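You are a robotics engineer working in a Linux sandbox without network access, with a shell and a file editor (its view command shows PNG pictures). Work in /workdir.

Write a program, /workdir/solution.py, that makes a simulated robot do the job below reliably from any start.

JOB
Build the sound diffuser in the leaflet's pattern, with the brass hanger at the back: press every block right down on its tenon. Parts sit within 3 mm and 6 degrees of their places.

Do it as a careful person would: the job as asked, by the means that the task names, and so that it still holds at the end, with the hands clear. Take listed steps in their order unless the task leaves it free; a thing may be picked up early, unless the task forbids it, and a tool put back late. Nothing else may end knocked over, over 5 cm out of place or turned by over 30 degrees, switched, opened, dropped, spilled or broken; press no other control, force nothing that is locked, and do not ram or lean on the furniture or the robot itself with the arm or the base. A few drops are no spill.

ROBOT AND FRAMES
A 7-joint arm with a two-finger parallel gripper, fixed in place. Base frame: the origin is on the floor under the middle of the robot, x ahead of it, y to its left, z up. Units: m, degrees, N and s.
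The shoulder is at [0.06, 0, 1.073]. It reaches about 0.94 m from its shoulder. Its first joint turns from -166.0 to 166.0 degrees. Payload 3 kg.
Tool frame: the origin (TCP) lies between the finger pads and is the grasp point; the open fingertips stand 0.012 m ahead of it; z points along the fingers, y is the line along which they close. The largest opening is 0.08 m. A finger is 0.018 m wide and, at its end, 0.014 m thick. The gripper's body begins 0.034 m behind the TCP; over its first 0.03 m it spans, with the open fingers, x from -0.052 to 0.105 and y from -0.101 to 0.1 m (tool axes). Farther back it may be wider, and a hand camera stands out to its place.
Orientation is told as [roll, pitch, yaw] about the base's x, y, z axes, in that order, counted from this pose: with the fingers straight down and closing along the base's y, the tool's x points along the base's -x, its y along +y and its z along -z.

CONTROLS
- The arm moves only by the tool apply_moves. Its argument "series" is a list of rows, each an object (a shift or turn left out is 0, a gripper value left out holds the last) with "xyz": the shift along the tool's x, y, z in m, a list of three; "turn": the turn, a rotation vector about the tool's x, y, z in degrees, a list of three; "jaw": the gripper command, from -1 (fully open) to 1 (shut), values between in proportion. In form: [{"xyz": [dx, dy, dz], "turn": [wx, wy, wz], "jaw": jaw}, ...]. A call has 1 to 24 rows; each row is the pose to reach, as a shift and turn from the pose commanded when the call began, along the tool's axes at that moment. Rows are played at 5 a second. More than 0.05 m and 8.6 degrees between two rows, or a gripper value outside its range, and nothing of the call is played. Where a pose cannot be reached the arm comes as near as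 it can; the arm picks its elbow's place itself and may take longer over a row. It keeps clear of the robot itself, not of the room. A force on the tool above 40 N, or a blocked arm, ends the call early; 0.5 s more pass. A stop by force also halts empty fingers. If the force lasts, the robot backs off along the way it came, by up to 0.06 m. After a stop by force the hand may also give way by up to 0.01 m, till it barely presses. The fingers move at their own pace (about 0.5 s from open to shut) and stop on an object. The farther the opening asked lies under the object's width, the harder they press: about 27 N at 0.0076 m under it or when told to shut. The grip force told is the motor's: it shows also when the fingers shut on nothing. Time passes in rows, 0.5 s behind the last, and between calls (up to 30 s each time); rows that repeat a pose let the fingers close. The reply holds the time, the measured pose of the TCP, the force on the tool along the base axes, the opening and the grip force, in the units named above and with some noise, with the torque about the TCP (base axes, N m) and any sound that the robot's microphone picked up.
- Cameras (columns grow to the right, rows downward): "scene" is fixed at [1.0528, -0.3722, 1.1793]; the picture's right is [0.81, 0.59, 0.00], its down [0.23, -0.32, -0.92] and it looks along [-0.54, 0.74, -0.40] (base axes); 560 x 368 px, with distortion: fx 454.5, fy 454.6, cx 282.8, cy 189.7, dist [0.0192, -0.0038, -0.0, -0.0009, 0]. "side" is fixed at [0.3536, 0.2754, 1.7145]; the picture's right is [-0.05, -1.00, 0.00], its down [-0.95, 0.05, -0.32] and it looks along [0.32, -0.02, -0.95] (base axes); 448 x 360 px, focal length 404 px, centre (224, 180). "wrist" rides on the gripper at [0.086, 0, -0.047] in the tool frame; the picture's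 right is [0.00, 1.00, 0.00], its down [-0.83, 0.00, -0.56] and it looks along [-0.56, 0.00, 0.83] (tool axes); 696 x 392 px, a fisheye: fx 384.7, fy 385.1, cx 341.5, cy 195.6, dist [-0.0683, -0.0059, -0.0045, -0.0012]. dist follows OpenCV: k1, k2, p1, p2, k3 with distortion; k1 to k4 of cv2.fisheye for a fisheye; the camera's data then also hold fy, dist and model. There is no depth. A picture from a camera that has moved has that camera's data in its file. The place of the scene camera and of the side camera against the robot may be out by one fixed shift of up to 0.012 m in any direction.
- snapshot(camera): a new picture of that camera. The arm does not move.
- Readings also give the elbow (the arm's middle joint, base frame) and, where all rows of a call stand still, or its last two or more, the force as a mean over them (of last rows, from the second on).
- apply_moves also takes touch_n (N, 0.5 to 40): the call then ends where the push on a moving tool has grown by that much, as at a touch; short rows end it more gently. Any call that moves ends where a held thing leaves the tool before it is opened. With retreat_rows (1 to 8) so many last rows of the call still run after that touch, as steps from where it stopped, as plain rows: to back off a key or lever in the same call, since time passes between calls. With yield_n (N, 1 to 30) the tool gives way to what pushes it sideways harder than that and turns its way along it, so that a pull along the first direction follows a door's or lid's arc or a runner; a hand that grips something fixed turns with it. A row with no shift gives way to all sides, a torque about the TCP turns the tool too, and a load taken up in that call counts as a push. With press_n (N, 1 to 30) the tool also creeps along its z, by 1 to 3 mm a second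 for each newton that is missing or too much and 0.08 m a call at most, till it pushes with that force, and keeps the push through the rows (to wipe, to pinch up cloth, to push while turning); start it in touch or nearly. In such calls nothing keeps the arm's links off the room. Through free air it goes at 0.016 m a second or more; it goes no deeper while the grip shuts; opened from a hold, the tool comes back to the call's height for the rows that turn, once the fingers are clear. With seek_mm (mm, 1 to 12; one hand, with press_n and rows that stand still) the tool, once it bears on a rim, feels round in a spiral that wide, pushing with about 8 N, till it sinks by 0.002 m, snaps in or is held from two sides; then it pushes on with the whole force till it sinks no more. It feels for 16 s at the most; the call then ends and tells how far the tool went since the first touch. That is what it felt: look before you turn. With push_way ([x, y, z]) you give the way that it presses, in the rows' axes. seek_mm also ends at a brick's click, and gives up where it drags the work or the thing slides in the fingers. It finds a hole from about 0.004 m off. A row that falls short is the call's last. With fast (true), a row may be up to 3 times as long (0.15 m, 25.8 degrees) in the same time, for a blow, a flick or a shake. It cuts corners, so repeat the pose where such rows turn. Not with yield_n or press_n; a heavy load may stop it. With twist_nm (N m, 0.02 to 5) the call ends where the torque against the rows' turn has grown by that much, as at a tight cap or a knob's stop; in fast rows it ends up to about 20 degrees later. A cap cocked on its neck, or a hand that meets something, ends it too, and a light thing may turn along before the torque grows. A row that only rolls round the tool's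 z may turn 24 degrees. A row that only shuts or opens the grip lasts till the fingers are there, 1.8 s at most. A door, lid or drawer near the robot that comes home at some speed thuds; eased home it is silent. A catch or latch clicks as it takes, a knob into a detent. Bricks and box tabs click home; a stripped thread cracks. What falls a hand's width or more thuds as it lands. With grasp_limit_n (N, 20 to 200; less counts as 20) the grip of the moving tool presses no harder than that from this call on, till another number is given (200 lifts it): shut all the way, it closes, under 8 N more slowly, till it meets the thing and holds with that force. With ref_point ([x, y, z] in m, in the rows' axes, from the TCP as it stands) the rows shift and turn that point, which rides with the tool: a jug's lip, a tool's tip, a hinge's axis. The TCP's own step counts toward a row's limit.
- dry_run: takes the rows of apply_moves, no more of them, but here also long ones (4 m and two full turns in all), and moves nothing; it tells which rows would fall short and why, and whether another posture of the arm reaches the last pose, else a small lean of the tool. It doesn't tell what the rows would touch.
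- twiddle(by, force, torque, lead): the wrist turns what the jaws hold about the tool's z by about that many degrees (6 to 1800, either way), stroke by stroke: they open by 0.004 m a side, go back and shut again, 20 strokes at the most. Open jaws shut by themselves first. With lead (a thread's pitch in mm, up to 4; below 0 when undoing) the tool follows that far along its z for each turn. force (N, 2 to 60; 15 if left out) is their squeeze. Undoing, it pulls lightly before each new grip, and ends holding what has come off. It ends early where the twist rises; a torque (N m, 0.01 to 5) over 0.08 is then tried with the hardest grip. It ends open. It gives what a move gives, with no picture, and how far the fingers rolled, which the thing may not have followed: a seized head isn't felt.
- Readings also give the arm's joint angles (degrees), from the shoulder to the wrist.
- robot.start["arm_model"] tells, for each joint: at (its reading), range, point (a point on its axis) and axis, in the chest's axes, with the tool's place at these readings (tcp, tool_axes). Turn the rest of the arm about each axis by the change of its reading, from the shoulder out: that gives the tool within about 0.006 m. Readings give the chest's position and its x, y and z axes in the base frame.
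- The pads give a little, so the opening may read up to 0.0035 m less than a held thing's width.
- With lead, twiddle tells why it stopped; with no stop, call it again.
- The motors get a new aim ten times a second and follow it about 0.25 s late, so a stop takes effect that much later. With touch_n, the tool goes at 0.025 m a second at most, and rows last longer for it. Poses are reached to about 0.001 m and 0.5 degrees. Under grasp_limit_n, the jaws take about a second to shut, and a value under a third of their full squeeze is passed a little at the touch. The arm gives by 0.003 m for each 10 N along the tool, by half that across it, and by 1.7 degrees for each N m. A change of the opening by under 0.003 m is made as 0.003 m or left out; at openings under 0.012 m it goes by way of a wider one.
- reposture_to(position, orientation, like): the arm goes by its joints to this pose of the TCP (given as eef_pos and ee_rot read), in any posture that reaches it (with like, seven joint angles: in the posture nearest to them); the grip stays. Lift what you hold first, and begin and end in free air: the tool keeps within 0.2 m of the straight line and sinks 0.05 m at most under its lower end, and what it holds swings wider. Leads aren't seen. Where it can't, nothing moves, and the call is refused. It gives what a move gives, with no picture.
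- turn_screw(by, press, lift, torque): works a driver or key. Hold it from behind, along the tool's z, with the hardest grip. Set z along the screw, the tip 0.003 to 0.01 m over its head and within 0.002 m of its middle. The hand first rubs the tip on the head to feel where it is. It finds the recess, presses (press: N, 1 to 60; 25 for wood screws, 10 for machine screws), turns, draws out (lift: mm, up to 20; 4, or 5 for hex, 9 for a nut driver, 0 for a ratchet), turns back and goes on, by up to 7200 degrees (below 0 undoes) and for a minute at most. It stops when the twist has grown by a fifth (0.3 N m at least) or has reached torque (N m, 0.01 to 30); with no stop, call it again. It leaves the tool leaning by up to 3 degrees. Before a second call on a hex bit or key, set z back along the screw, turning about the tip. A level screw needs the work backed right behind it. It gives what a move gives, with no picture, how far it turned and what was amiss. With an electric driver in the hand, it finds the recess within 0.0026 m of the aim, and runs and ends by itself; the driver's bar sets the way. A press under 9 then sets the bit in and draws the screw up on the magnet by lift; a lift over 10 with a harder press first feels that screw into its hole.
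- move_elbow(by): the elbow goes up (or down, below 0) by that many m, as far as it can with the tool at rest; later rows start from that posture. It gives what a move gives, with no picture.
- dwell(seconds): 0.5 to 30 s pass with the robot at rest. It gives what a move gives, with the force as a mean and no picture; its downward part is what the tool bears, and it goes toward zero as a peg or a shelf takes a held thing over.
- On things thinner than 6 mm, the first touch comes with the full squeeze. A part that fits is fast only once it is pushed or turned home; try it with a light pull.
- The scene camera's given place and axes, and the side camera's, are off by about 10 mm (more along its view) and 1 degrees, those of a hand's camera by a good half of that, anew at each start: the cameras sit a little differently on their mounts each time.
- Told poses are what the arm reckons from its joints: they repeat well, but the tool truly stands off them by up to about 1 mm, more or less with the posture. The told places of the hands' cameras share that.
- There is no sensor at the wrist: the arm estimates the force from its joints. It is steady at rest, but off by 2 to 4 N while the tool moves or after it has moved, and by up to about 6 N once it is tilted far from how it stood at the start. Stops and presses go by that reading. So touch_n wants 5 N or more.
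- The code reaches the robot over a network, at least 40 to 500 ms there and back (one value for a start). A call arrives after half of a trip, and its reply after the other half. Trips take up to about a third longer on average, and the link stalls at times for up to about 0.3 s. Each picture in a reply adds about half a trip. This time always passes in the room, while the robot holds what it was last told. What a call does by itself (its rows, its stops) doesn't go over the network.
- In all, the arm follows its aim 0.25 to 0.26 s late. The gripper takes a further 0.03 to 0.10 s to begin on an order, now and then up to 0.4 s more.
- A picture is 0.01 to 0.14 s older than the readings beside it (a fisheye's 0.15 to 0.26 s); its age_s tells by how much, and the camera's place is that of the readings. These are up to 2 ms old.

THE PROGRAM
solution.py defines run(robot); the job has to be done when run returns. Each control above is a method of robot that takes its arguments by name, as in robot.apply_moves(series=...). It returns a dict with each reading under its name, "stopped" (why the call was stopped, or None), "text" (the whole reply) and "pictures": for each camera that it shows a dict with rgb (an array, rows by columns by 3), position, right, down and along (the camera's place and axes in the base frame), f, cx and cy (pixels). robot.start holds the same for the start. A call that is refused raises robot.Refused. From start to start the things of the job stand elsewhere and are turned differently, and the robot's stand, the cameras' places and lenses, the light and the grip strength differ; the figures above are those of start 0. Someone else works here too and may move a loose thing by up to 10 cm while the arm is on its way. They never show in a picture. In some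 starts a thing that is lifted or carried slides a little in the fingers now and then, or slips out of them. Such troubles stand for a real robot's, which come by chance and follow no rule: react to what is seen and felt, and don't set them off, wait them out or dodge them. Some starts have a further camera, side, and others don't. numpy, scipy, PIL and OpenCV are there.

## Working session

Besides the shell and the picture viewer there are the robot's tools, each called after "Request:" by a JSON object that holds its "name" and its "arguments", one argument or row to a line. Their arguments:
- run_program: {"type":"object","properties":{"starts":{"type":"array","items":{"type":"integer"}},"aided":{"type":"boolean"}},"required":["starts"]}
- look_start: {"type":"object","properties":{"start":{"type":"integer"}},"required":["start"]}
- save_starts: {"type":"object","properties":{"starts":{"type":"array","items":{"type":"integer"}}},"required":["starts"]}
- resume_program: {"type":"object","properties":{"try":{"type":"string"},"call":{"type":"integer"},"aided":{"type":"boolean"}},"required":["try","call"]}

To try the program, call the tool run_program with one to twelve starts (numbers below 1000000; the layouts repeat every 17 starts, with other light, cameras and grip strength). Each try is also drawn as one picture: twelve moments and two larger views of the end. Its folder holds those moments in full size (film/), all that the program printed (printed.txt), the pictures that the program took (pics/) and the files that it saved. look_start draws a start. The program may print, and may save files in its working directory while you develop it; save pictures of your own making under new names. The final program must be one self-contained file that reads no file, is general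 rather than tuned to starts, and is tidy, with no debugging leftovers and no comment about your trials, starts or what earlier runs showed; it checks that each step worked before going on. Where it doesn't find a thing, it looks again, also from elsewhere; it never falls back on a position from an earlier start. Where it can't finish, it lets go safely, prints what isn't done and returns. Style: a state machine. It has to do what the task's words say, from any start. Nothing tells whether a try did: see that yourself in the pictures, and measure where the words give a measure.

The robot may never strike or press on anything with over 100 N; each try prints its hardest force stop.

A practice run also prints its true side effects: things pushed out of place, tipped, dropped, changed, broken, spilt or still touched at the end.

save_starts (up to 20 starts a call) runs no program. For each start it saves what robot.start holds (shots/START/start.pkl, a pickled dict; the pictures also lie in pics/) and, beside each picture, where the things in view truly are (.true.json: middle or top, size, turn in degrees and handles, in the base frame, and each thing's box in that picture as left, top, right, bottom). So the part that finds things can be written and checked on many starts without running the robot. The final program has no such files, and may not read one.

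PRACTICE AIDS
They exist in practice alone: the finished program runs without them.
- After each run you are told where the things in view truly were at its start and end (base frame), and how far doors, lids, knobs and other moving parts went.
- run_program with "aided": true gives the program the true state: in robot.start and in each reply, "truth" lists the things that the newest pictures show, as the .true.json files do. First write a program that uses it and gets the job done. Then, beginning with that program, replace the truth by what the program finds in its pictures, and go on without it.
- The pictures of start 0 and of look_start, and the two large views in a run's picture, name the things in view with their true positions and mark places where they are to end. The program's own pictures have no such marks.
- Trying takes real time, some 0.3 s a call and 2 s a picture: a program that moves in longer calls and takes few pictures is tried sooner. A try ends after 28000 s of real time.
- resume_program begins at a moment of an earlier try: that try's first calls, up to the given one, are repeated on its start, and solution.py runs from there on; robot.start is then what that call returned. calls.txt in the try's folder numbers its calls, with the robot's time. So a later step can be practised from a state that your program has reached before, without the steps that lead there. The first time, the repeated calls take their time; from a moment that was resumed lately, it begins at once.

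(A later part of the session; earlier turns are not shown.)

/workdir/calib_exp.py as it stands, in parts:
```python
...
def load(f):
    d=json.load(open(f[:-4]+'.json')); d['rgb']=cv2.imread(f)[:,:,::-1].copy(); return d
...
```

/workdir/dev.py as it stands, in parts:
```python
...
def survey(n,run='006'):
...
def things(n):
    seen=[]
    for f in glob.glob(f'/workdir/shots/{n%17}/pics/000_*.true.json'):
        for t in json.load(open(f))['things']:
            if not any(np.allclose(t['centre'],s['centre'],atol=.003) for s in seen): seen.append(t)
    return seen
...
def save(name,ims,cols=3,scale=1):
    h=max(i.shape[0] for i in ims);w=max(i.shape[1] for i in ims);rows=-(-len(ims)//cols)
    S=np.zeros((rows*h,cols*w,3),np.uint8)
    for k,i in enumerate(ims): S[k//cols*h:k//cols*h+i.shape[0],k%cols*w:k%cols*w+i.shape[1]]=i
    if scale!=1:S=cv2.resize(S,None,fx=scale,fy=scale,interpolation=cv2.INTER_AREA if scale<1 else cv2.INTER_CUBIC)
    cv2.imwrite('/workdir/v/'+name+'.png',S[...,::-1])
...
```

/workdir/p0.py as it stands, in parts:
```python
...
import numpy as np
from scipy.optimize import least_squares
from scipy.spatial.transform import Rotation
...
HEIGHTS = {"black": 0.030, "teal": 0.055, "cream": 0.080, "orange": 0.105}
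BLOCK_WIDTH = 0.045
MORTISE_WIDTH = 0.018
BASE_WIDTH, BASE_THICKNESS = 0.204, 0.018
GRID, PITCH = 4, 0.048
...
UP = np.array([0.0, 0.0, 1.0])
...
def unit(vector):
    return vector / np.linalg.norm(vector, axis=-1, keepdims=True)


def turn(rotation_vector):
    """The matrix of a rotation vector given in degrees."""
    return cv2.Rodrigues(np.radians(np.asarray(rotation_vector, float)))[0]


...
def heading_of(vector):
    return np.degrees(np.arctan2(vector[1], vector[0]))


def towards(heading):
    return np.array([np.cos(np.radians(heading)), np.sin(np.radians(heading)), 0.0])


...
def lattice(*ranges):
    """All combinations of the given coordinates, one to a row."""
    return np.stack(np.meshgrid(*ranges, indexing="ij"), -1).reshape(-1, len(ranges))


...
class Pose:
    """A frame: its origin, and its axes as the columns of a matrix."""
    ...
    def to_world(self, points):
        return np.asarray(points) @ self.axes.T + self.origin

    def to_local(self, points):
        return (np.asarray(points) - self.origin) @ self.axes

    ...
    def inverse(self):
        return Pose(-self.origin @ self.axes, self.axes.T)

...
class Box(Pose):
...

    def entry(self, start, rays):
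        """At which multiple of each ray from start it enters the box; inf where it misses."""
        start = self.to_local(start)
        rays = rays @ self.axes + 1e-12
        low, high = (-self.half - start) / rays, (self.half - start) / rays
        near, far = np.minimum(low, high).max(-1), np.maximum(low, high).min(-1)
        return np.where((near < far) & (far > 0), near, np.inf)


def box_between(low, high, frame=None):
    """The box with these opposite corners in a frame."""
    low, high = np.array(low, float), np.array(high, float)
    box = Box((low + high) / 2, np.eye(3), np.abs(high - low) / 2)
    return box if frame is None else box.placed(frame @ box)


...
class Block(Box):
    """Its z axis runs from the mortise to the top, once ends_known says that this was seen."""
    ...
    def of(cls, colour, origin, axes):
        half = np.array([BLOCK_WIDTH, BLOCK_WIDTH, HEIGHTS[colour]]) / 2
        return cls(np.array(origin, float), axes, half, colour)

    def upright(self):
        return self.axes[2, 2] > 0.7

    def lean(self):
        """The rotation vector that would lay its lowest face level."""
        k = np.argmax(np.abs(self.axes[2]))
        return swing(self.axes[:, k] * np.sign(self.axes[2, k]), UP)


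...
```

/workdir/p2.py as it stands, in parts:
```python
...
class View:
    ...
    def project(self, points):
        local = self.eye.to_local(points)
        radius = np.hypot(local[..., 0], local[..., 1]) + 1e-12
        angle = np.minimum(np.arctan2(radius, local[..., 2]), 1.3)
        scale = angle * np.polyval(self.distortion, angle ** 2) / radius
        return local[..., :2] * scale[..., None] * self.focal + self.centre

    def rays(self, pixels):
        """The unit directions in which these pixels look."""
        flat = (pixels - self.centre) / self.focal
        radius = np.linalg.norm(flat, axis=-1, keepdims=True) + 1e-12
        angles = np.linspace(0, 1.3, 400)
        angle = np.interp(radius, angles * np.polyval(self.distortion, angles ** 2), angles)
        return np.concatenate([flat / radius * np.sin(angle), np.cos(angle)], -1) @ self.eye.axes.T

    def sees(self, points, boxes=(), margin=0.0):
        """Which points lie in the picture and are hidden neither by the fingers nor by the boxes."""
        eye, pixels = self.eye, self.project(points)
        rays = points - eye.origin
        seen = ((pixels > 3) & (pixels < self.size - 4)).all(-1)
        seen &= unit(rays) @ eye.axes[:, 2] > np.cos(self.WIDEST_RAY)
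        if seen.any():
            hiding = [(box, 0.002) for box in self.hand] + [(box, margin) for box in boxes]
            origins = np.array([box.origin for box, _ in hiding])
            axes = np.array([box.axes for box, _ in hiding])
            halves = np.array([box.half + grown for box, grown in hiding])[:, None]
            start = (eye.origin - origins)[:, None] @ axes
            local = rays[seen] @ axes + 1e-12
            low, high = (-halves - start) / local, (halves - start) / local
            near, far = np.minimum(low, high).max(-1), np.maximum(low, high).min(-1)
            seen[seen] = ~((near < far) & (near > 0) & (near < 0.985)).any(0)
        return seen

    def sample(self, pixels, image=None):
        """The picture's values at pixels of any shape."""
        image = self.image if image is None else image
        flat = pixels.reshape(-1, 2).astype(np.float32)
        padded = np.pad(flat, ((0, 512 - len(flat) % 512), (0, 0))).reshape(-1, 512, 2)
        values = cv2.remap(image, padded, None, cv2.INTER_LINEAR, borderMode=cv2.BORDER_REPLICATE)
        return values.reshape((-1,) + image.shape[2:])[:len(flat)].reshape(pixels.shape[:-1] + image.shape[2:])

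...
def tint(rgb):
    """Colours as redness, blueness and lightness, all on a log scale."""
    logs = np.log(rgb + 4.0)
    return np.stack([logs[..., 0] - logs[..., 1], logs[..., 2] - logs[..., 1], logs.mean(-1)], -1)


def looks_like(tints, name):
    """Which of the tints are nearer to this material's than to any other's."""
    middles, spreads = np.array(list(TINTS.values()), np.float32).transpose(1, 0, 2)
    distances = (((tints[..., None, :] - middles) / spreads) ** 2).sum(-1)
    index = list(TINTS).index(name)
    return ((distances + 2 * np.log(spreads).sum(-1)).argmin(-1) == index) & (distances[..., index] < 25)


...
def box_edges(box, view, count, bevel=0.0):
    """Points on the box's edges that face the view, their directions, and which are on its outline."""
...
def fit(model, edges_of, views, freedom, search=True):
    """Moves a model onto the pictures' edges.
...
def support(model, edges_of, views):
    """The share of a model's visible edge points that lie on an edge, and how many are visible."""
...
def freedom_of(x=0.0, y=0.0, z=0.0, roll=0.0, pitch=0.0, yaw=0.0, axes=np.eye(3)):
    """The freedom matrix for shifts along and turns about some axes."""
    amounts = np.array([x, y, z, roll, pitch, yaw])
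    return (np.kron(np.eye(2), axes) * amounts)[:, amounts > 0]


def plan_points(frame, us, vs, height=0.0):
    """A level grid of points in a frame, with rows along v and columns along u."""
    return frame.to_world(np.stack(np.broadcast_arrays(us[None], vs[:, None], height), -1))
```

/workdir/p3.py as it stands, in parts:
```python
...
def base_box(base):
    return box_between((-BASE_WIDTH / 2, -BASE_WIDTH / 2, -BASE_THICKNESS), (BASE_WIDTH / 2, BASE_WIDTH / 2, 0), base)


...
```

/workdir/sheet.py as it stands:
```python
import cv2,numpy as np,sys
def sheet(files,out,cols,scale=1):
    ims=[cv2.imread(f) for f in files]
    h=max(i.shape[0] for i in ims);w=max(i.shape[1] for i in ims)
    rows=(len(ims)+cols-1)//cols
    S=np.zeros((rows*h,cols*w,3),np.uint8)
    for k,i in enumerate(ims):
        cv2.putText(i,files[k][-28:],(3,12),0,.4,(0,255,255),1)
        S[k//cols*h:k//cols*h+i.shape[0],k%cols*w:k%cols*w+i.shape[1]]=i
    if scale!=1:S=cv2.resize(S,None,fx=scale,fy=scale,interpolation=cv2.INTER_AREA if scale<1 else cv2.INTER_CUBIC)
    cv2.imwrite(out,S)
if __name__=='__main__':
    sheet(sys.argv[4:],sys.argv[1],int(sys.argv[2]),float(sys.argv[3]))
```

View /workdir/v/lab.png

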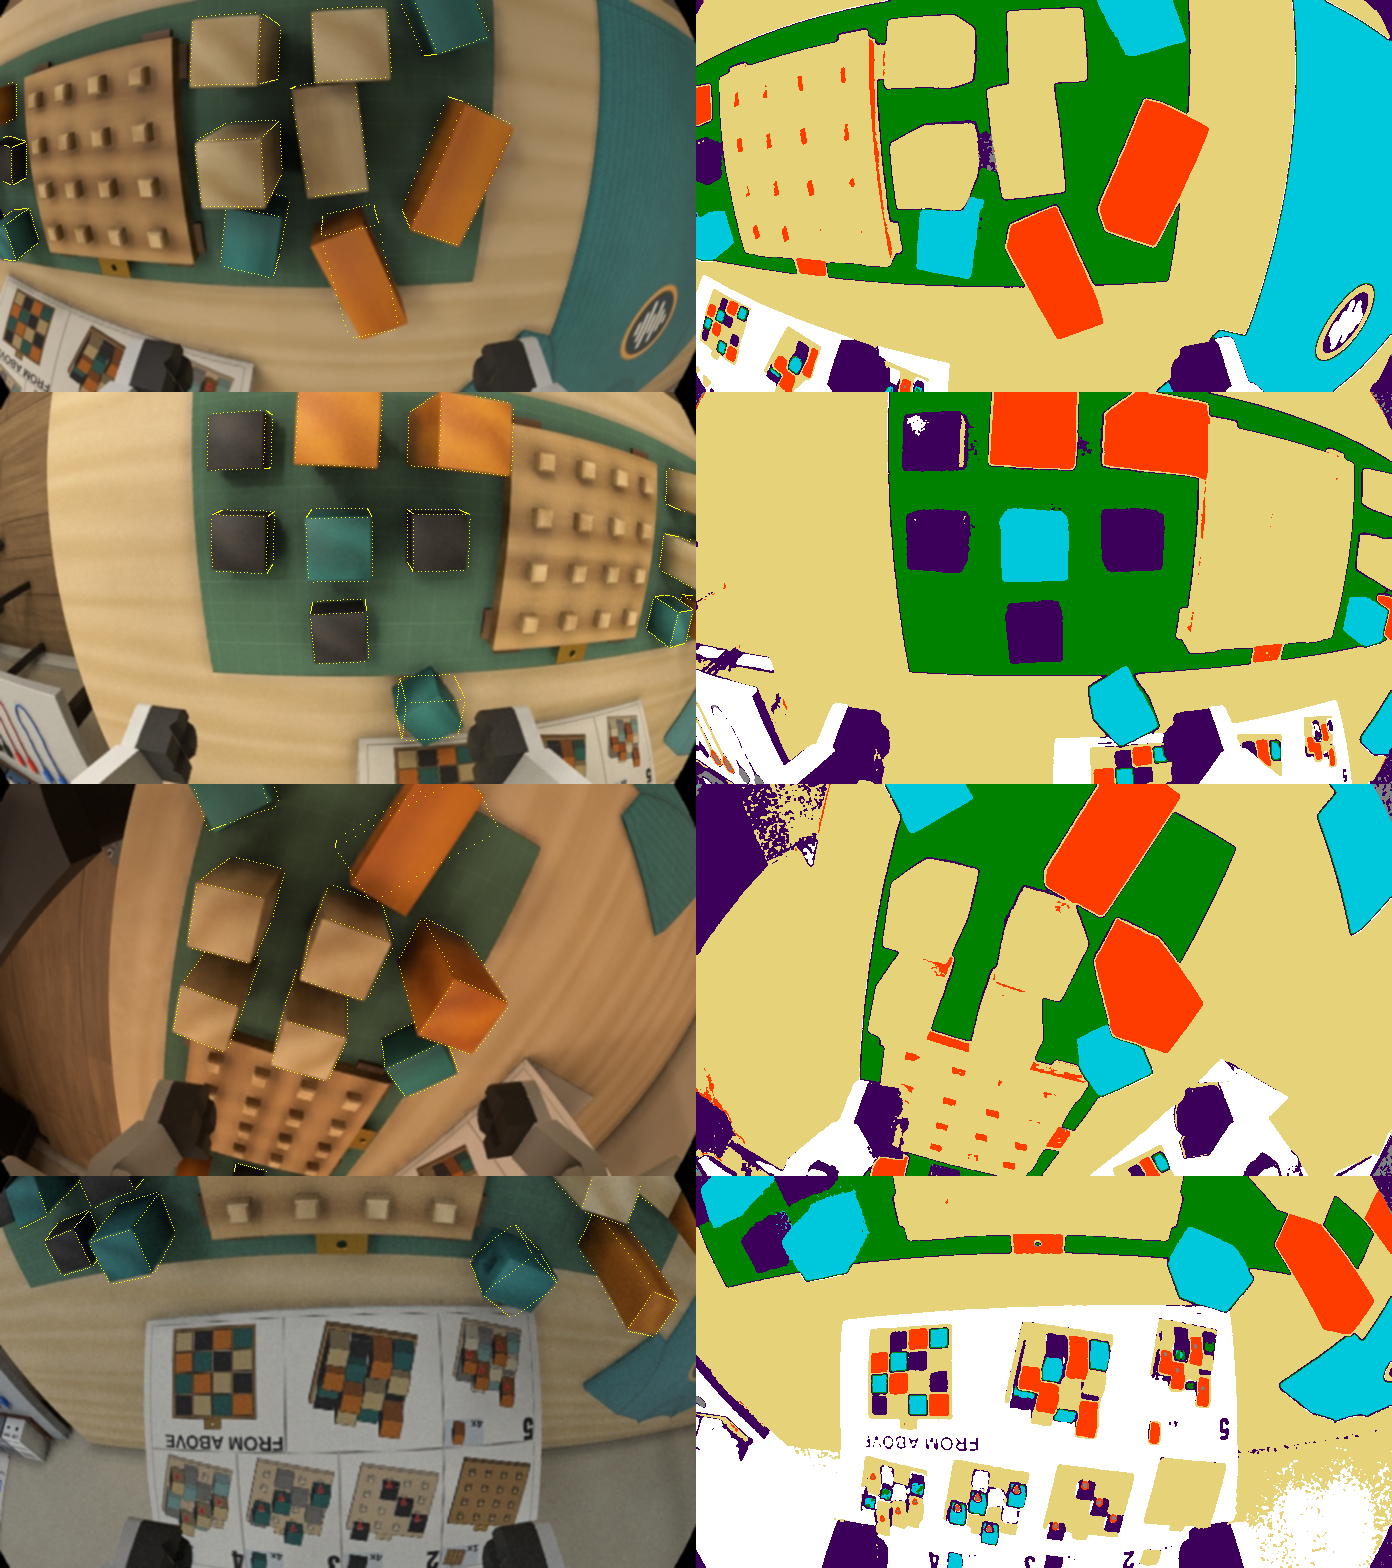

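```bash
cd /workdir && cat > p4.py <<'E'


# ---------------------------------------------------------------------------------------------
# The blocks
# ---------------------------------------------------------------------------------------------

def outline_of(others, count=9):
    """Gives the edges_of function for a block among other boxes."""
    def edges_of(block, view):
        points, directions, outline = box_edges(block, view, count, BEVEL)
        seen = view.sees(points, others, 0.001)
        return points[seen], directions[seen], np.where(outline, 1.0, 0.6)[seen]
    return edges_of


def facing_points(box, view, count=4):
    """Points spread over the box's faces that look towards the view."""
    eye = box.to_local(view.eye.origin)
    spots = lattice(*[np.linspace(-0.75, 0.75, count)] * 2)
    faces = [np.insert(spots, k, np.sign(eye[k]), 1) for k in range(3)
             if abs(eye[k]) - box.half[k] > 0.2 * np.linalg.norm(eye)]
    return box.to_world(np.vstack(faces + [np.empty((0, 3))]) * box.half)


def colour_share(block, views, others):
    """The share of the block's visible face points that show its colour, and how many are visible."""
    met = total = 0
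    for view in views:
        points = facing_points(block, view)
        points = points[view.sees(points, others, 0.002)]
        met += looks_like(view.tints(points), block.colour).sum()
        total += len(points)
    return met / max(total, 1), total


def evidence(block, views, others):
    """How well the pictures bear a block out, from 0 to 1."""
    edges, count = support(block, outline_of(others), views)
    return edges * colour_share(block, views, others)[0] ** 2 * count / (count + 6)


def level_picture(views, points):
    """What the views agree on at a level grid of points: each colour's share, and directed edges."""
    count = np.full(points.shape[:2], 0.7, np.float32)
    shares = {colour: np.zeros_like(count) for colour in HEIGHTS}
    edges = np.zeros(count.shape, np.complex64)
    for view in views:
        seen = cv2.erode(np.uint8(view.sees(points)), None) > 0
        rgb = view.sample(view.project(points))
        tints = tint(rgb[seen]) - view.camera.cast
        for colour, share in shares.items():
            share[seen] += looks_like(tints, colour)
        slope = (cv2.Sobel(rgb, -1, 1, 0) + 1j * cv2.Sobel(rgb, -1, 0, 1)) / (4 * rgb.mean(-1, keepdims=True) + 100)
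        doubled = (slope ** 2).mean(-1)
        edges += seen * doubled / (np.abs(doubled) + 0.1 ** 2)
        count += seen
    return {colour: share / count for colour, share in shares.items()}, edges / count


def propose_blocks(views, base, region, floors, colours):
    """Rough poses, the likeliest first, of blocks that rest level on floors of these heights."""
    cell = 0.003
    us, vs = (np.arange(low, high, cell) for low, high in region)
    offsets = np.arange(-21, 22) * cell
    lying = turn([0, 90, 0])
    pictures, found = {}, []
    for floor, colour, rest in itertools.product(floors, colours, (np.eye(3), lying)):
        half = np.abs(rest @ Block.of(colour, np.zeros(3), rest).half)
        level = round(floor + 2 * half[2] - base.origin[2], 3)
        points = plan_points(base, us, vs, level)
        if level not in pictures:
            pictures[level] = level_picture(views, points)
        shares, edges = pictures[level]
        headings = np.arange(0, 180 if rest is lying else 90, 7.5)
        scores = []
        for heading in headings:
            c, s = towards(heading)[:2]
            out = np.abs([c * offsets + s * offsets[:, None], c * offsets[:, None] - s * offsets]) - half[:2, None, None]
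            sides = np.float32(np.exp(-(out / cell) ** 2) * (out[::-1] < -cell))
            inside = np.float32(out.max(0) < -cell)
            across = np.real(edges * np.exp(-2j * np.radians(heading))).astype(np.float32)
            first, second = (cv2.filter2D(np.maximum(sign * across, 0), -1, side / side.sum())
                             for sign, side in zip((1, -1), sides))
            scores.append(np.sqrt(np.abs(first * second)) * cv2.filter2D(shares[colour], -1, inside / inside.sum()))
        best, choice = np.max(scores, 0), np.argmax(scores, 0)
        for index in zip(*np.nonzero((best == cv2.dilate(best, np.ones((9, 9)))) & (best > 0.08))):
            axes = base.axes @ turn(UP * headings[choice[index]]) @ rest
            found.append((best[index], Block.of(colour, points[index] - UP * half[2], axes)))
    return sorted(found, key=lambda entry: -entry[0])
E
python3 - <<'E'
s=open('/workdir/p0.py').read()
s=s.replace("BLOCK_WIDTH = 0.045\n","BLOCK_WIDTH, BEVEL = 0.045, 0.0003\n")
open('/workdir/p0.py','w').write(s)
s=open('/workdir/p2.py').read()
s=s.replace('''        eye, pixels = self.eye, self.project(points)
        rays''','''        shape, points = points.shape[:-1], points.reshape(-1, 3)
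        eye, pixels = self.eye, self.project(points)
        rays''').replace("        return seen\n","        return seen.reshape(shape)\n")
open('/workdir/p2.py','w').write(s)
E
cat > t_prop.py <<'E'
exec(open('/workdir/dev.py').read())
for n in map(int,sys.argv[1:]):
    st,cam,views,base=survey(n); T=things(n); t0=time.time()
    P=propose_blocks(views,base,((-.47,.47),(-.22,.2)),[base.origin[2]-.019],list(HEIGHTS))
    print(n,len(P),round(time.time()-t0,1),'s')
    s='';hit=set()
    for sc,b in P[:40]:
        m=[i for i,t in enumerate(T) if t['name'].startswith(b.colour) and np.linalg.norm(b.origin-t['centre'])<.008 and (t['tilt']<20)==b.upright()]
        hit|=set(m)
        s+=('%s%s%.2f%s '%(b.colour[0],'' if b.upright() else '_',sc,'*' if m else ''))
    print(s,len(hit))
E
python3 t_prop.py 0 2 4 7
```

```text
0 155 4.0 s
c0.68* c0.65* t0.62* t0.62* c0.61* b0.61* c0.60* o0.59* o0.58* o0.56* o0.55* b0.53* t0.50* t0.49* b0.36* t_0.31 t_0.29 t_0.28 o0.28 b_0.26 t_0.23 c_0.22 c_0.22 c_0.22 c_0.22 c0.22 c0.21 c0.21 c_0.21 c_0.21 c0.21 c0.21 c_0.21 c_0.21 c_0.20 c_0.20 c_0.20 b_0.20 c_0.20 c_0.20  15
2 183 3.8 s
o_0.62* t0.61* b0.61* o0.61* c0.60* c0.60* o_0.58* c0.58* o0.57* c_0.52* t0.51* t_0.51* b0.50* t_0.41* b0.37* t0.32 t_0.28 c_0.27 c_0.26 o0.26 o_0.26 b_0.26 c_0.25 t_0.25 c_0.25 c0.24 c_0.24 t0.23 c_0.22 c0.21 c0.21 c_0.21 c_0.21 c_0.20 c_0.20 o_0.20 c_0.20 c_0.20 c_0.20 c0.19  15
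4 169 3.8 s
t_0.67* t0.62* o0.61* b0.59* c0.58* c0.58* c0.56* c_0.55* o0.53* o0.52* b0.51* o0.51* t0.51* t_0.39* b0.39* t_0.35 t0.33 t0.30 o0.28 b_0.27 o_0.26 t_0.26 c0.25 c_0.24 c_0.24 c_0.23 c_0.23 c_0.23 c_0.22 o_0.22 c_0.22 c_0.22 c_0.22 c_0.21 b_0.21 c_0.21 c_0.21 c_0.21 c_0.20 c_0.20  15
7 168 3.9 s
c0.66* b0.62* c0.61* t0.61* c0.61* o0.59* c0.58* o0.56* b0.55* o0.54* t0.52* t0.44* b0.40* t_0.37* o_0.34* t_0.31 t_0.28 c0.27 c_0.26 o0.26 c0.26 c_0.26 b_0.25 t_0.25 c_0.25 c_0.23 c_0.22 b_0.22 c_0.22 c_0.22 c_0.22 c0.21 c_0.21 c_0.20 b0.20* o_0.20 c_0.20 c_0.19 c_0.19 c_0.19  16
```

```bash
cd /workdir && python3 - <<'E'
s=open('/workdir/p2.py').read()
a=s.index("        if seen.any():\n            hiding"); b=s.index("        return seen.reshape(shape)")
s=s[:a]+'''        hiding = [(box, 0.002) for box in self.hand] + [(box, margin) for box in boxes]
        places = np.array([box.origin for box, _ in hiding]) - eye.origin
        axes = np.array([box.axes for box, _ in hiding])
        halves = np.array([box.half + grown for box, grown in hiding])
        near_miss = (places ** 2).sum(1) - (unit(rays) @ places.T) ** 2 < (halves ** 2).sum(1)
        point, box = np.nonzero(near_miss & seen[:, None])
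        middle = np.einsum("bi,bij->bj", places, axes)[box]
        local = np.einsum("bi,bij->bj", rays[point], axes[box]) + 1e-12
        low, high = (middle - halves[box]) / local, (middle + halves[box]) / local
        near, far = np.minimum(low, high).max(-1), np.maximum(low, high).min(-1)
        seen[point[(near < far) & (near > 0) & (near < 0.985)]] = False
'''+s[b:]
open('/workdir/p2.py','w').write(s)
s=open('/workdir/p4.py').read()
s=s.replace("def level_picture(views, points):","def level_picture(views, points, others):").replace("view.sees(points)), None)","view.sees(points, others, 0.001)), None)")
s=s.replace("def propose_blocks(views, base, region, floors, colours):","def propose_blocks(views, base, region, floors, colours, others):").replace("level_picture(views, points)\n","level_picture(views, points, others)\n")
open('/workdir/p4.py','w').write(s)
s=open('/workdir/p0.py').read()
a=s.index("    def entry(self"); b=s.index("def box_between")
s=s[:a].rstrip()+'''


def gaps(boxes, others, sweep=(0, 0, 0)):
    """At least how far each box, swept along a vector, stays from each other one; below 0 they overlap."""
    def stacked(group):
        return (np.array([box.origin for box in group]), np.array([box.axes.T for box in group]),
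                np.array([box.half for box in group]))

    (origin_a, axes_a, half_a), (origin_b, axes_b, half_b) = stacked(boxes), stacked(others)
    axes_a, axes_b = np.broadcast_arrays(axes_a[:, None], axes_b[None])
    crossed = np.cross(axes_a[:, :, :, None], axes_b[:, :, None]).reshape(len(boxes), len(others), 9, 3)
    ways = unit(np.concatenate([axes_a, axes_b, crossed + 1e-9], 2))
    half_sweep = np.asarray(sweep) / 2
    apart = np.abs(ways @ (origin_a[:, None] + half_sweep - origin_b)[..., None])
    apart -= np.abs(ways @ axes_a.swapaxes(2, 3)) @ half_a[:, None, :, None]
    apart -= np.abs(ways @ axes_b.swapaxes(2, 3)) @ half_b[None, :, :, None]
    return (apart[..., 0] - np.abs(ways @ half_sweep)).max(-1)


'''+s[b:]
open('/workdir/p0.py','w').write(s)
E
cat >> p4.py <<'E'


def settle(block, views, others, shift=0.004, angle=5.0):
    """Fits a block to the views in all six ways."""
    return fit(block, outline_of(others), views, freedom_of(shift, shift, shift, angle, angle, angle))


def find_blocks(views, base, region, floors, known, fixtures):
    """The blocks that the views show besides the known ones, up to the kit's number of each colour."""
    found = []

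    def lacking(colour):
        return sum(block.colour == colour for block in known + found) < GRID

    def is_new(block):
        return lacking(block.colour) and gaps([block], known + found + fixtures).min() > -0.006

    for needed in (0.55, 0.45, 0.35):
        colours = [colour for colour in HEIGHTS if lacking(colour)]
        others = known + found + fixtures
        proposals = propose_blocks(views, base, region, floors, colours, others)
        candidates = []
        for colour in colours:
            for block in [block for _, block in proposals if block.colour == colour and is_new(block)][:8]:
                block = settle(block, views, others)
                candidates.append((evidence(block, views, others), block))
        for score, block in sorted(candidates, key=lambda entry: -entry[0]):
            if DEBUG: DEBUG(needed, score, block, is_new(block))
            if score > needed and is_new(block):
                found.append(block)
    return found
E
cat > t_find.py <<'E'
exec(open('/workdir/dev.py').read())
def DEBUG(needed,sc,b,new):
    m=[i for i,t in enumerate(T) if t['name'].startswith(b.colour) and np.linalg.norm(b.origin-t['centre'])<.008 and (t['tilt']<20)==b.upright()]
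    if sc>.25: L.append('%s%s%.2f%s%s'%(b.colour[0],'' if b.upright() else '_',sc,'*' if m else '','' if new else 'x'))
for n in map(int,sys.argv[1:]):
    st,cam,views,base=survey(n); T=things(n); t0=time.time(); L=[]
    F=find_blocks(views,base,((-.47,.47),(-.22,.2)),[base.origin[2]-.019],[],[base_box(base)])
    print(n,len(F),round(time.time()-t0,1),'s',' '.join(L))
    F=[settle(b,views,[o for o in F if o is not b]+[base_box(base)],.002,2) for b in F]
    E=np.array([min((b.origin-t['centre'] for t in T),key=np.linalg.norm) for b in F])*1000
    print('   err mean',E.mean(0).round(1),'max',np.abs(E-E.mean(0)).max(0).round(1),'lean',np.round([np.linalg.norm(b.lean()) for b in F],1))
    pickle.dump([(b.colour,b.origin,b.axes) for b in F],open(f'/tmp/blocks{n}.pkl','wb'))
E
(python3 t_find.py 0 1 2 3 4 > /tmp/a.txt &  python3 t_find.py 5 6 7 8 > /tmp/b.txt; wait); cat /tmp/a.txt /tmp/b.txt
```

```text
0 16 21.6 s o0.90* c0.88* c0.86* t0.85* c0.83* b0.82* o0.78* c0.73* t0.67* o0.66* o0.61* b0.56* t0.48* o_0.44x b_0.41x c_0.39x t_0.37x t0.37* o0.29x t_0.29 t_0.29x c_0.25x t0.81* t0.74* b0.53* b_0.53x t_0.49x t_0.46x b0.37* b0.81* b_0.39x
   err mean [ 1.1 -0.3  0.4] max [0.5 0.6 0.6] lean [0.2 0.1 0.2 0.3 0.2 0.1 0.2 0.2 0.3 0.2 0.3 0.5 0.2 0.2 0.5 0.5]
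1 16 24.5 s o0.91* c0.87* c0.86* t0.84* o0.83* c0.76* b0.75* o0.69* t0.69* c_0.64* b0.55* t0.47* b_0.40x t_0.39x o_0.34* c_0.33x t_0.33* t_0.31x c0.28x o0.27x c_0.26x o_0.91* t0.85* b0.71* t_0.71* b0.55* t_0.50x b0.39* t0.39x b0.78* b_0.35x
   err mean [-1.1 -0.8 -0.4] max [0.5 0.5 0.5] lean [0.1 0.2 0.3 0.1 0.1 0.1 0.4 0.2 0.1 0.3 0.4 0.2 0.3 0.2 0.5 0.4]
2 16 24.1 s o0.90* c0.87* c0.83* t0.82* o0.80* o_0.76* c0.75* b0.73* b0.60* c_0.59* o_0.54* t0.48* t_0.39* t_0.36x b_0.34x c_0.31x t_0.30* o0.28x b_0.28x c0.28x t0.83* t_0.78* b0.73* o_0.72* t_0.67* b_0.43x t_0.41x t0.38x b0.35* t0.33x b0.84* b_0.30x
   err mean [1.4 0.7 0.6] max [0.7 0.6 0.6] lean [0.  0.1 0.2 0.4 0.2 0.7 0.1 0.1 0.7 0.3 0.3 0.7 0.1 0.2 0.4 0.6]
3 16 16.8 s o0.89* c0.87* c0.87* t0.81* o0.79* c0.79* b0.77* c0.72* t0.63* o0.60* t0.51* b0.51* b_0.43x o_0.40x t_0.35* t_0.34x o0.30x t_0.29 c_0.27x t_0.27x t0.26 o_0.25* o_0.86* t0.77* b0.70* t_0.69* b0.60* t0.55x t_0.39x b_0.36x b_0.29x b0.74* b_0.26x
   err mean [-1.3 -1.8 -0.7] max [0.9 0.6 1. ] lean [0.4 0.4 0.  0.3 0.3 0.1 0.2 0.4 0.2 0.3 0.8 0.3 0.4 0.6 0.1 0.3]
4 16 10.1 s o0.91* c0.88* c0.87* t0.83* c0.81* o0.80* b0.77* t_0.76* o0.72* c_0.62* o0.60* b0.54* t0.54* t0.44x t_0.39x t_0.38 o0.35x b_0.28 c0.27x o_0.26x t0.81* b0.75* b0.66* t_0.60* t_0.56x b_0.49x t0.44x b_0.34x b0.29* b0.74* b_0.38x
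   err mean [-0.5 -1.6  0.3] max [2.6 0.9 0.8] lean [0.1 0.  0.2 0.2 0.1 0.3 0.1 0.7 0.1 0.3 0.3 0.1 0.4 0.7 8.1 0.5]
5 16 18.2 s o0.91* c0.87* c0.87* t_0.85* c0.82* b0.81* o0.79* c0.74* o0.73* t_0.70* b0.65* o0.60* t_0.44* b_0.40x t0.40x c_0.40x t0.36* o0.31x o_0.30x o_0.27x t0.26 c0.25x t_0.81* t0.75* b0.56* t0.56x b0.53* t_0.51x b_0.43x
   err mean [-1.   0.5  0.5] max [0.5 0.5 0.5] lean [0.2 0.  0.3 0.2 0.1 0.3 0.2 0.4 0.2 0.4 0.5 0.4 0.6 0.3 0.5 0.4]
6 16 20.3 s o0.90* c0.89* c0.87* t_0.80* b0.79* c0.78* o0.77* o0.72* o0.71* t0.68* b0.67* c_0.62* t0.55* o_0.46x b_0.45x t0.45x t_0.37 c_0.35x b_0.34x o0.32x t0.30* t_0.28x t0.78* b0.74* t0.64* t_0.52x t_0.48x b_0.48x b0.28* b0.70* b_0.47x
   err mean [ 1.3  1.7 -0.7] max [1.1 0.5 0.9] lean [0.1 0.1 0.2 0.3 0.4 0.1 0.1 0.3 0.1 0.4 0.5 0.7 0.1 0.8 0.7 0.4]
7 16 21.9 s o0.89* c0.89* c0.89* b0.85* o0.81* t_0.80* c0.78* c0.71* b0.70* o0.70* t0.68* t0.51* c_0.46x b_0.42x b_0.39x t_0.29 o0.29x t_0.28x c0.26x c0.26x o_0.25x o_0.85* t0.75* b0.68* t0.62* t_0.50x b_0.44x t_0.42x b0.42* o_0.26x b0.82* b_0.42x
   err mean [ 0.6 -0.8 -0. ] max [0.6 0.6 0.4] lean [0.1 0.2 0.2 0.5 0.3 7.4 0.2 0.2 0.1 0.4 0.4 0.2 0.3 0.6 0.2 0.5]
8 16 19.1 s o0.91* c0.89* c0.88* t_0.81* o0.79* t0.79* c0.79* o0.78* b0.77* b0.75* c0.72* t0.55* c_0.44x t0.41x b_0.39x o0.30x t_0.30x o_0.29x c0.28x c0.27x t_0.26 o_0.90* t0.77* b0.75* t_0.59* t0.45x b0.45* b_0.44x t_0.43x
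   err mean [-0.2 -1.4 -0.4] max [0.7 0.5 0.6] lean [0.1 0.2 0.1 0.4 0.2 0.2 0.1 0.3 0.1 0.4 0.3 0.1 0.2 0.5 0.1 0.4]
```

```bash
cd /workdir && cat >> dev.py <<'E'
def found(n): return [Block.of(c,o,a) for c,o,a in pickle.load(open(f'/tmp/blocks{n}.pkl','rb'))]
E
cat > t_end.py <<'E'
exec(open('/workdir/dev.py').read())
ims=[]
for n in range(1,9):
    st,cam,views,base=survey(n); F=found(n)
    for b in F:
        if b.upright(): continue
        others=[o for o in F if o is not b]+[base_box(base)]
        for s in (-1,1):
            g=np.linspace(-.026,.026,60); P=plan_points(b,g,g,s*b.half[2]); c=[]
            for v in views:
                cos=unit(v.eye.origin-P[30,30])@b.axes[:,2]*s
                vis=v.sees(P[12:48:5,12:48:5],others,.001).mean()
                if cos>.15 and vis>.9: c.append((cos,v))
            c=sorted(c,key=lambda e:-e[0]); c=c[:2]+c[2:][-1:]
            for k in range(3):
                im=np.zeros((64,62,3),np.uint8)
                if k<len(c):
                    im[:60,:60]=np.clip(c[k][1].sample(c[k][1].project(P))*(2 if b.colour!='cream' else 1.3),0,255); cv2.putText(im,'%.2f'%c[k][0],(0,9),0,.33,(255,255,255))
                ims.append(im)
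        ims.append(np.full((64,62,3),128,np.uint8))
save('ends',ims,21,1.2)
E
python3 t_end.py
```

```text
(no output)
```

View /workdir/v/ends.png

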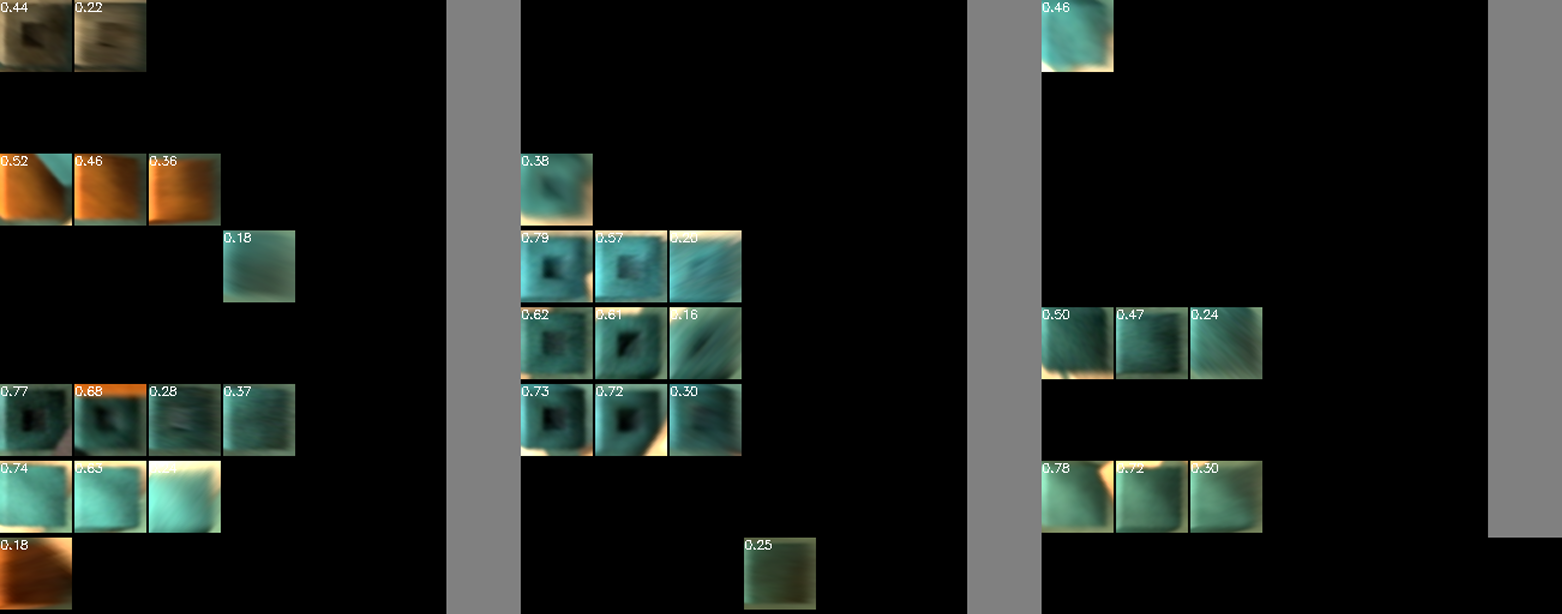

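```bash
cd /workdir && python3 sheet.py v/sc.png 3 1 shots/{2,4,7,9,12,15}/pics/000_scene.png
```

```text
(no output)
```

View /workdir/v/sc.png

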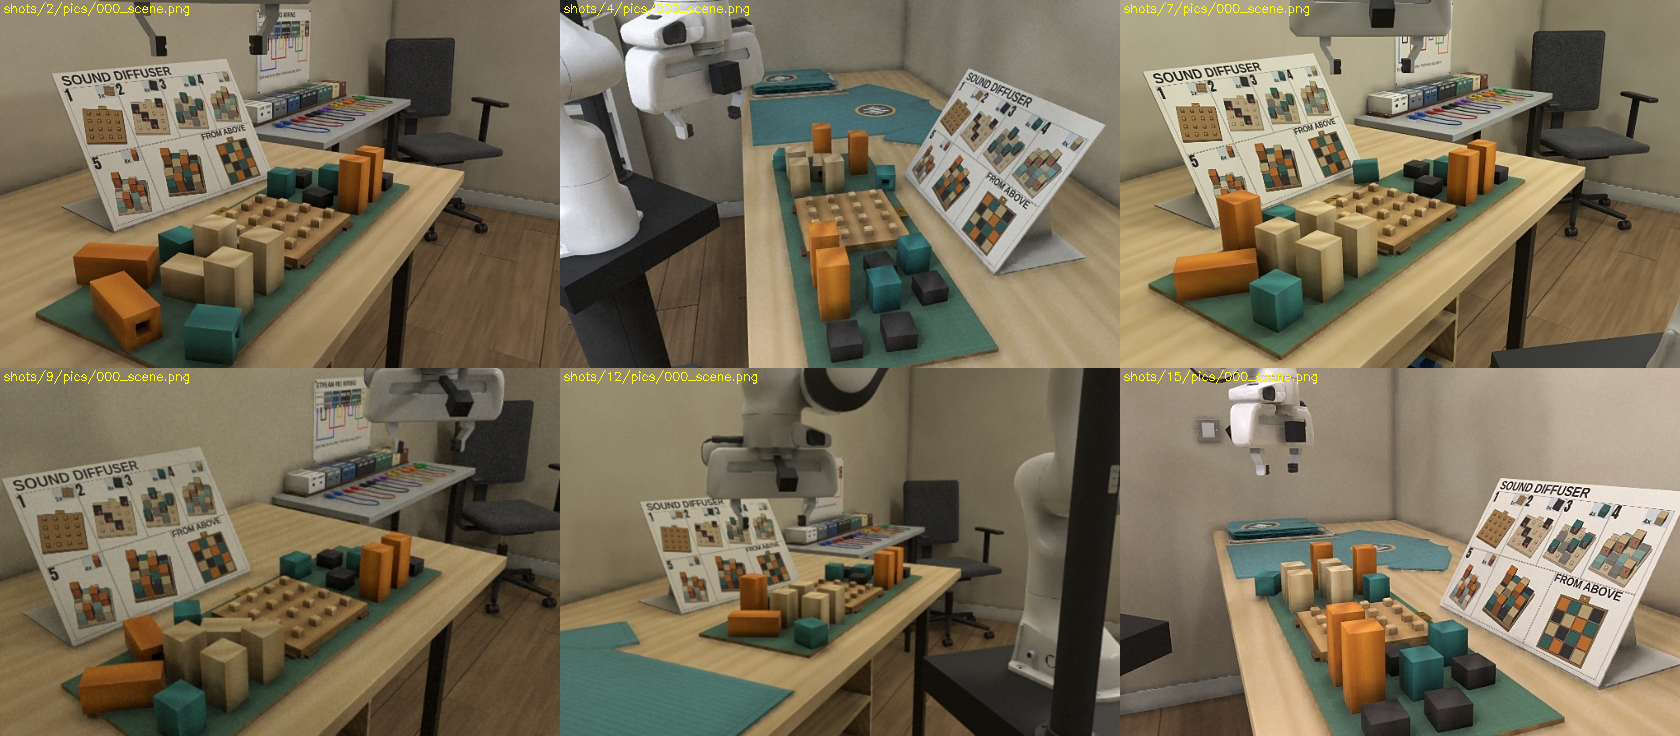

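```bash
cd /workdir && cat > p5.py <<'E'


# ---------------------------------------------------------------------------------------------
# The leaflet and the bench
# ---------------------------------------------------------------------------------------------

def mean_picture(views, points, others):
    """The median tint that the views show at a grid of points; nan where fewer than two see it."""
    tints = np.array([np.where(view.sees(points, others, 0.004)[..., None], view.tints(points), np.nan)
                      for view in views])
    count = np.isfinite(tints[..., :1]).sum(0)
    middle = np.take_along_axis(np.sort(tints, 0), (count // 2)[None], 0)[0]
    return np.where(count >= 2, middle, np.nan)


def print_detail(view):
    """The picture's light and dark marks, only where they lie on paper."""
    tints = tint(view.image) - view.camera.cast
    pixels = lattice(*map(np.arange, view.size[::-1]))[:, ::-1]
    clear = view.sees(view.eye.origin + view.rays(pixels), view.hand, 0.006).reshape(tints.shape[:2])
    paper = cv2.morphologyEx(np.uint8(looks_like(tints, "paper")), cv2.MORPH_OPEN, np.ones((5, 5)))
    paper = cv2.morphologyEx(paper, cv2.MORPH_CLOSE, np.ones((75, 75))) * clear
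    return np.float32((cv2.GaussianBlur(tints[..., 2], (0, 0), 3) - cv2.GaussianBlur(tints[..., 2], (0, 0), 12)) * paper)


def find_leaflet(views, base, table):
    """The plane behind the base on which the views' prints agree. Its y runs up from the table."""
    details = sorted(((view, print_detail(view)) for view in views), key=lambda entry: -np.abs(entry[1]).sum())[:5]
    spots = lattice(np.arange(-0.3, 0.3, 0.013), np.arange(0.01, 0.16, 0.013), [0])

    def plane(x):
        return base @ Pose(np.array([0, x[0] / 1000, table - base.origin[2]]), turn(UP * x[1]) @ turn([x[2], 0, 0]))

    def discord(x):
        points = plane(x).to_world(spots)
        marks = np.array([view.sample(view.project(points), detail) for view, detail in details])
        return (marks ** 2).sum() - (marks.sum(0) ** 2).sum()

    return plane(brute(discord, (slice(120, 300, 7), slice(-16, 17, 4), slice(35, 85, 6))))
E
sed -i 's/from scipy.optimize import least_squares/from scipy.optimize import brute, least_squares/' p0.py
cat > t_leaf.py <<'E'
exec(open('/workdir/dev.py').read())
ims=[]
for n in range(9):
    st,cam,views,base=survey(n); F=found(n); t0=time.time()
    L=find_leaflet(views,base,base.origin[2]-.026); l=base.inverse()@L
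    print(n,l.origin,heading_of(l.axes[:,0]),np.degrees(np.arcsin(l.axes[2,1])),time.time()-t0)
    P=plan_points(L,np.arange(-.4,.35,.0015),np.arange(.36,-.03,-.0015))
    m=np.nan_to_num(mean_picture(views,P,F)+cam.cast); g=m[...,2]-(m[...,0]+m[...,1])/3
    ims.append(np.clip(np.exp(np.stack([g+m[...,0],g,g+m[...,1]],-1))*1.3,0,255).astype(np.uint8))
    pickle.dump((L.origin,L.axes),open(f'/tmp/leaf{n}.pkl','wb'))
save('leaf',ims,3)
E
python3 t_leaf.py
```

```text
0 [ 0.      0.2084 -0.026 ] 9.197739585224198 57.82664930099607 3.9160032272338867
1 [ 0.      0.1732 -0.026 ] -12.057160821067098 59.13402530364852 3.5396766662597656
2 [ 0.      0.2139 -0.026 ] -13.677413191647672 55.306352264384955 4.149576425552368
3 [-0.      0.2025 -0.026 ] -12.262763151445348 53.64664192255491 4.221481800079346
4 [ 0.      0.2012 -0.026 ] 4.117237864007725 61.15758947776357 4.100591421127319
5 [ 0.      0.2174 -0.026 ] -4.680491733326813 55.74762658596213 4.381202459335327
6 [ 0.      0.1958 -0.026 ] 12.032461931494185 57.010946905138894 3.900873899459839
7 [ 0.      0.2099 -0.026 ] 0.0001621575237782747 54.09369700750222 4.31635594367981
8 [-0.      0.2193 -0.026 ] -10.823018244991436 53.07719383748747 3.784682035446167
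```

View /workdir/v/leaf.png

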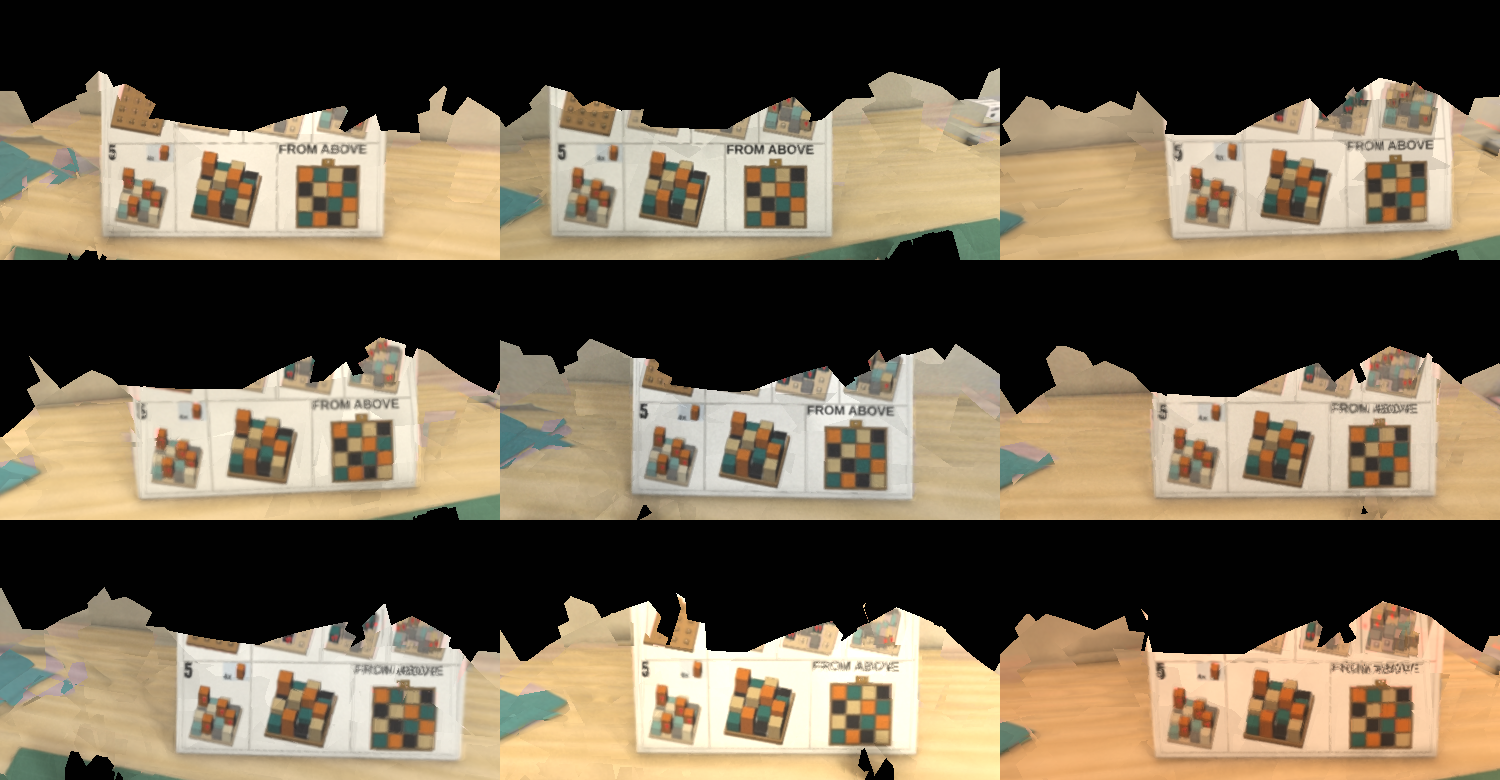

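```bash
cd /workdir && python3 - <<'E'
s=open('/workdir/p5.py').read()
a=s.index("def print_detail")
s=s[:a]+'''def print_detail(view):
    """The picture's light and dark marks where they lie on paper, and 0 elsewhere."""
    tints = tint(view.image) - view.camera.cast
    pixels = lattice(*map(np.arange, view.size[::-1]))[:, ::-1]
    clear = view.sees(view.eye.origin + view.rays(pixels), view.hand, 0.006).reshape(tints.shape[:2])
    paper = cv2.morphologyEx(np.uint8(looks_like(tints, "paper")), cv2.MORPH_OPEN, np.ones((5, 5)))
    paper = cv2.morphologyEx(paper, cv2.MORPH_CLOSE, np.ones((75, 75))) * clear
    fine, coarse = (cv2.GaussianBlur(tints[..., 2], (0, 0), blur) for blur in (2.5, 10))
    return np.float32((fine - coarse) * paper)


def find_leaflet(views, base, table):
    """The plane behind the base on which the views' prints agree, or None. Its y runs up from the table."""
    details = sorted(((view, print_detail(view)) for view in views), key=lambda entry: -np.abs(entry[1]).sum())[:5]

    def plane(x):
        return base @ Pose(np.array([0, x[0] / 1000, table - base.origin[2]]), turn(UP * x[1]) @ turn([x[2], 0, 0]))

    def discord(x, step):
        points = plan_points(plane(x), np.arange(-0.3, 0.3, step), np.arange(0.005, 0.18, step))
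        marks = np.array([view.sample(view.project(points), detail) for view, detail in details])
        energy = (marks ** 2).sum(0)
        return (energy - marks.sum(0) ** 2).sum() / ((energy * ((marks != 0).sum(0) - 1)).sum() + 0.001 / step ** 2)

    rough = min(lattice(range(120, 300, 7), range(-20, 21, 4), range(40, 81, 8)), key=lambda x: discord(x, 0.013))
    fine = minimize(discord, rough, (0.005,), "Nelder-Mead",
                    options={"initial_simplex": rough + 4 * np.eye(4, 3), "xatol": 0.1})
    print(fine.fun)
    return plane(fine.x) if fine.fun < -0.3 else None
'''
open('/workdir/p5.py','w').write(s)
E
sed -i 's/import brute, least_squares/import least_squares, minimize/' p0.py; python3 t_leaf.py | paste - -
```

```text
-0.8923174799642922	0 [-0.      0.2103 -0.026 ] 9.348140788194367 61.58401802866418 3.9189541339874268
-0.9184885306712705	1 [ 0.      0.1756 -0.026 ] -11.959457706278304 61.23454786149459 3.785471200942993
-0.907620787108175	2 [ 0.     0.215 -0.026] -11.07278681856833 59.93536114929883 3.6926872730255127
-0.887656728457429	3 [ 0.      0.2125 -0.026 ] -9.073940656049134 62.37920163552814 4.051260948181152
-0.9001972388861882	4 [ 0.      0.1999 -0.026 ] 3.349073803248324 60.36148461479586 3.4389233589172363
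-0.8830559029051925	5 [ 0.      0.2142 -0.026 ] -4.288039290648651 58.37290580981082 3.8076229095458984
-0.8869083864756029	6 [-0.      0.1996 -0.026 ] 10.220313038240311 60.90035727454541 3.948632001876831
-0.8822581509842143	7 [ 0.      0.2124 -0.026 ] -1.2278046782791432 58.25498422336044 4.103875160217285
-0.8886303536904332	8 [ 0.      0.2201 -0.026 ] -10.839695191472382 61.01460325993673 4.445315361022949
```

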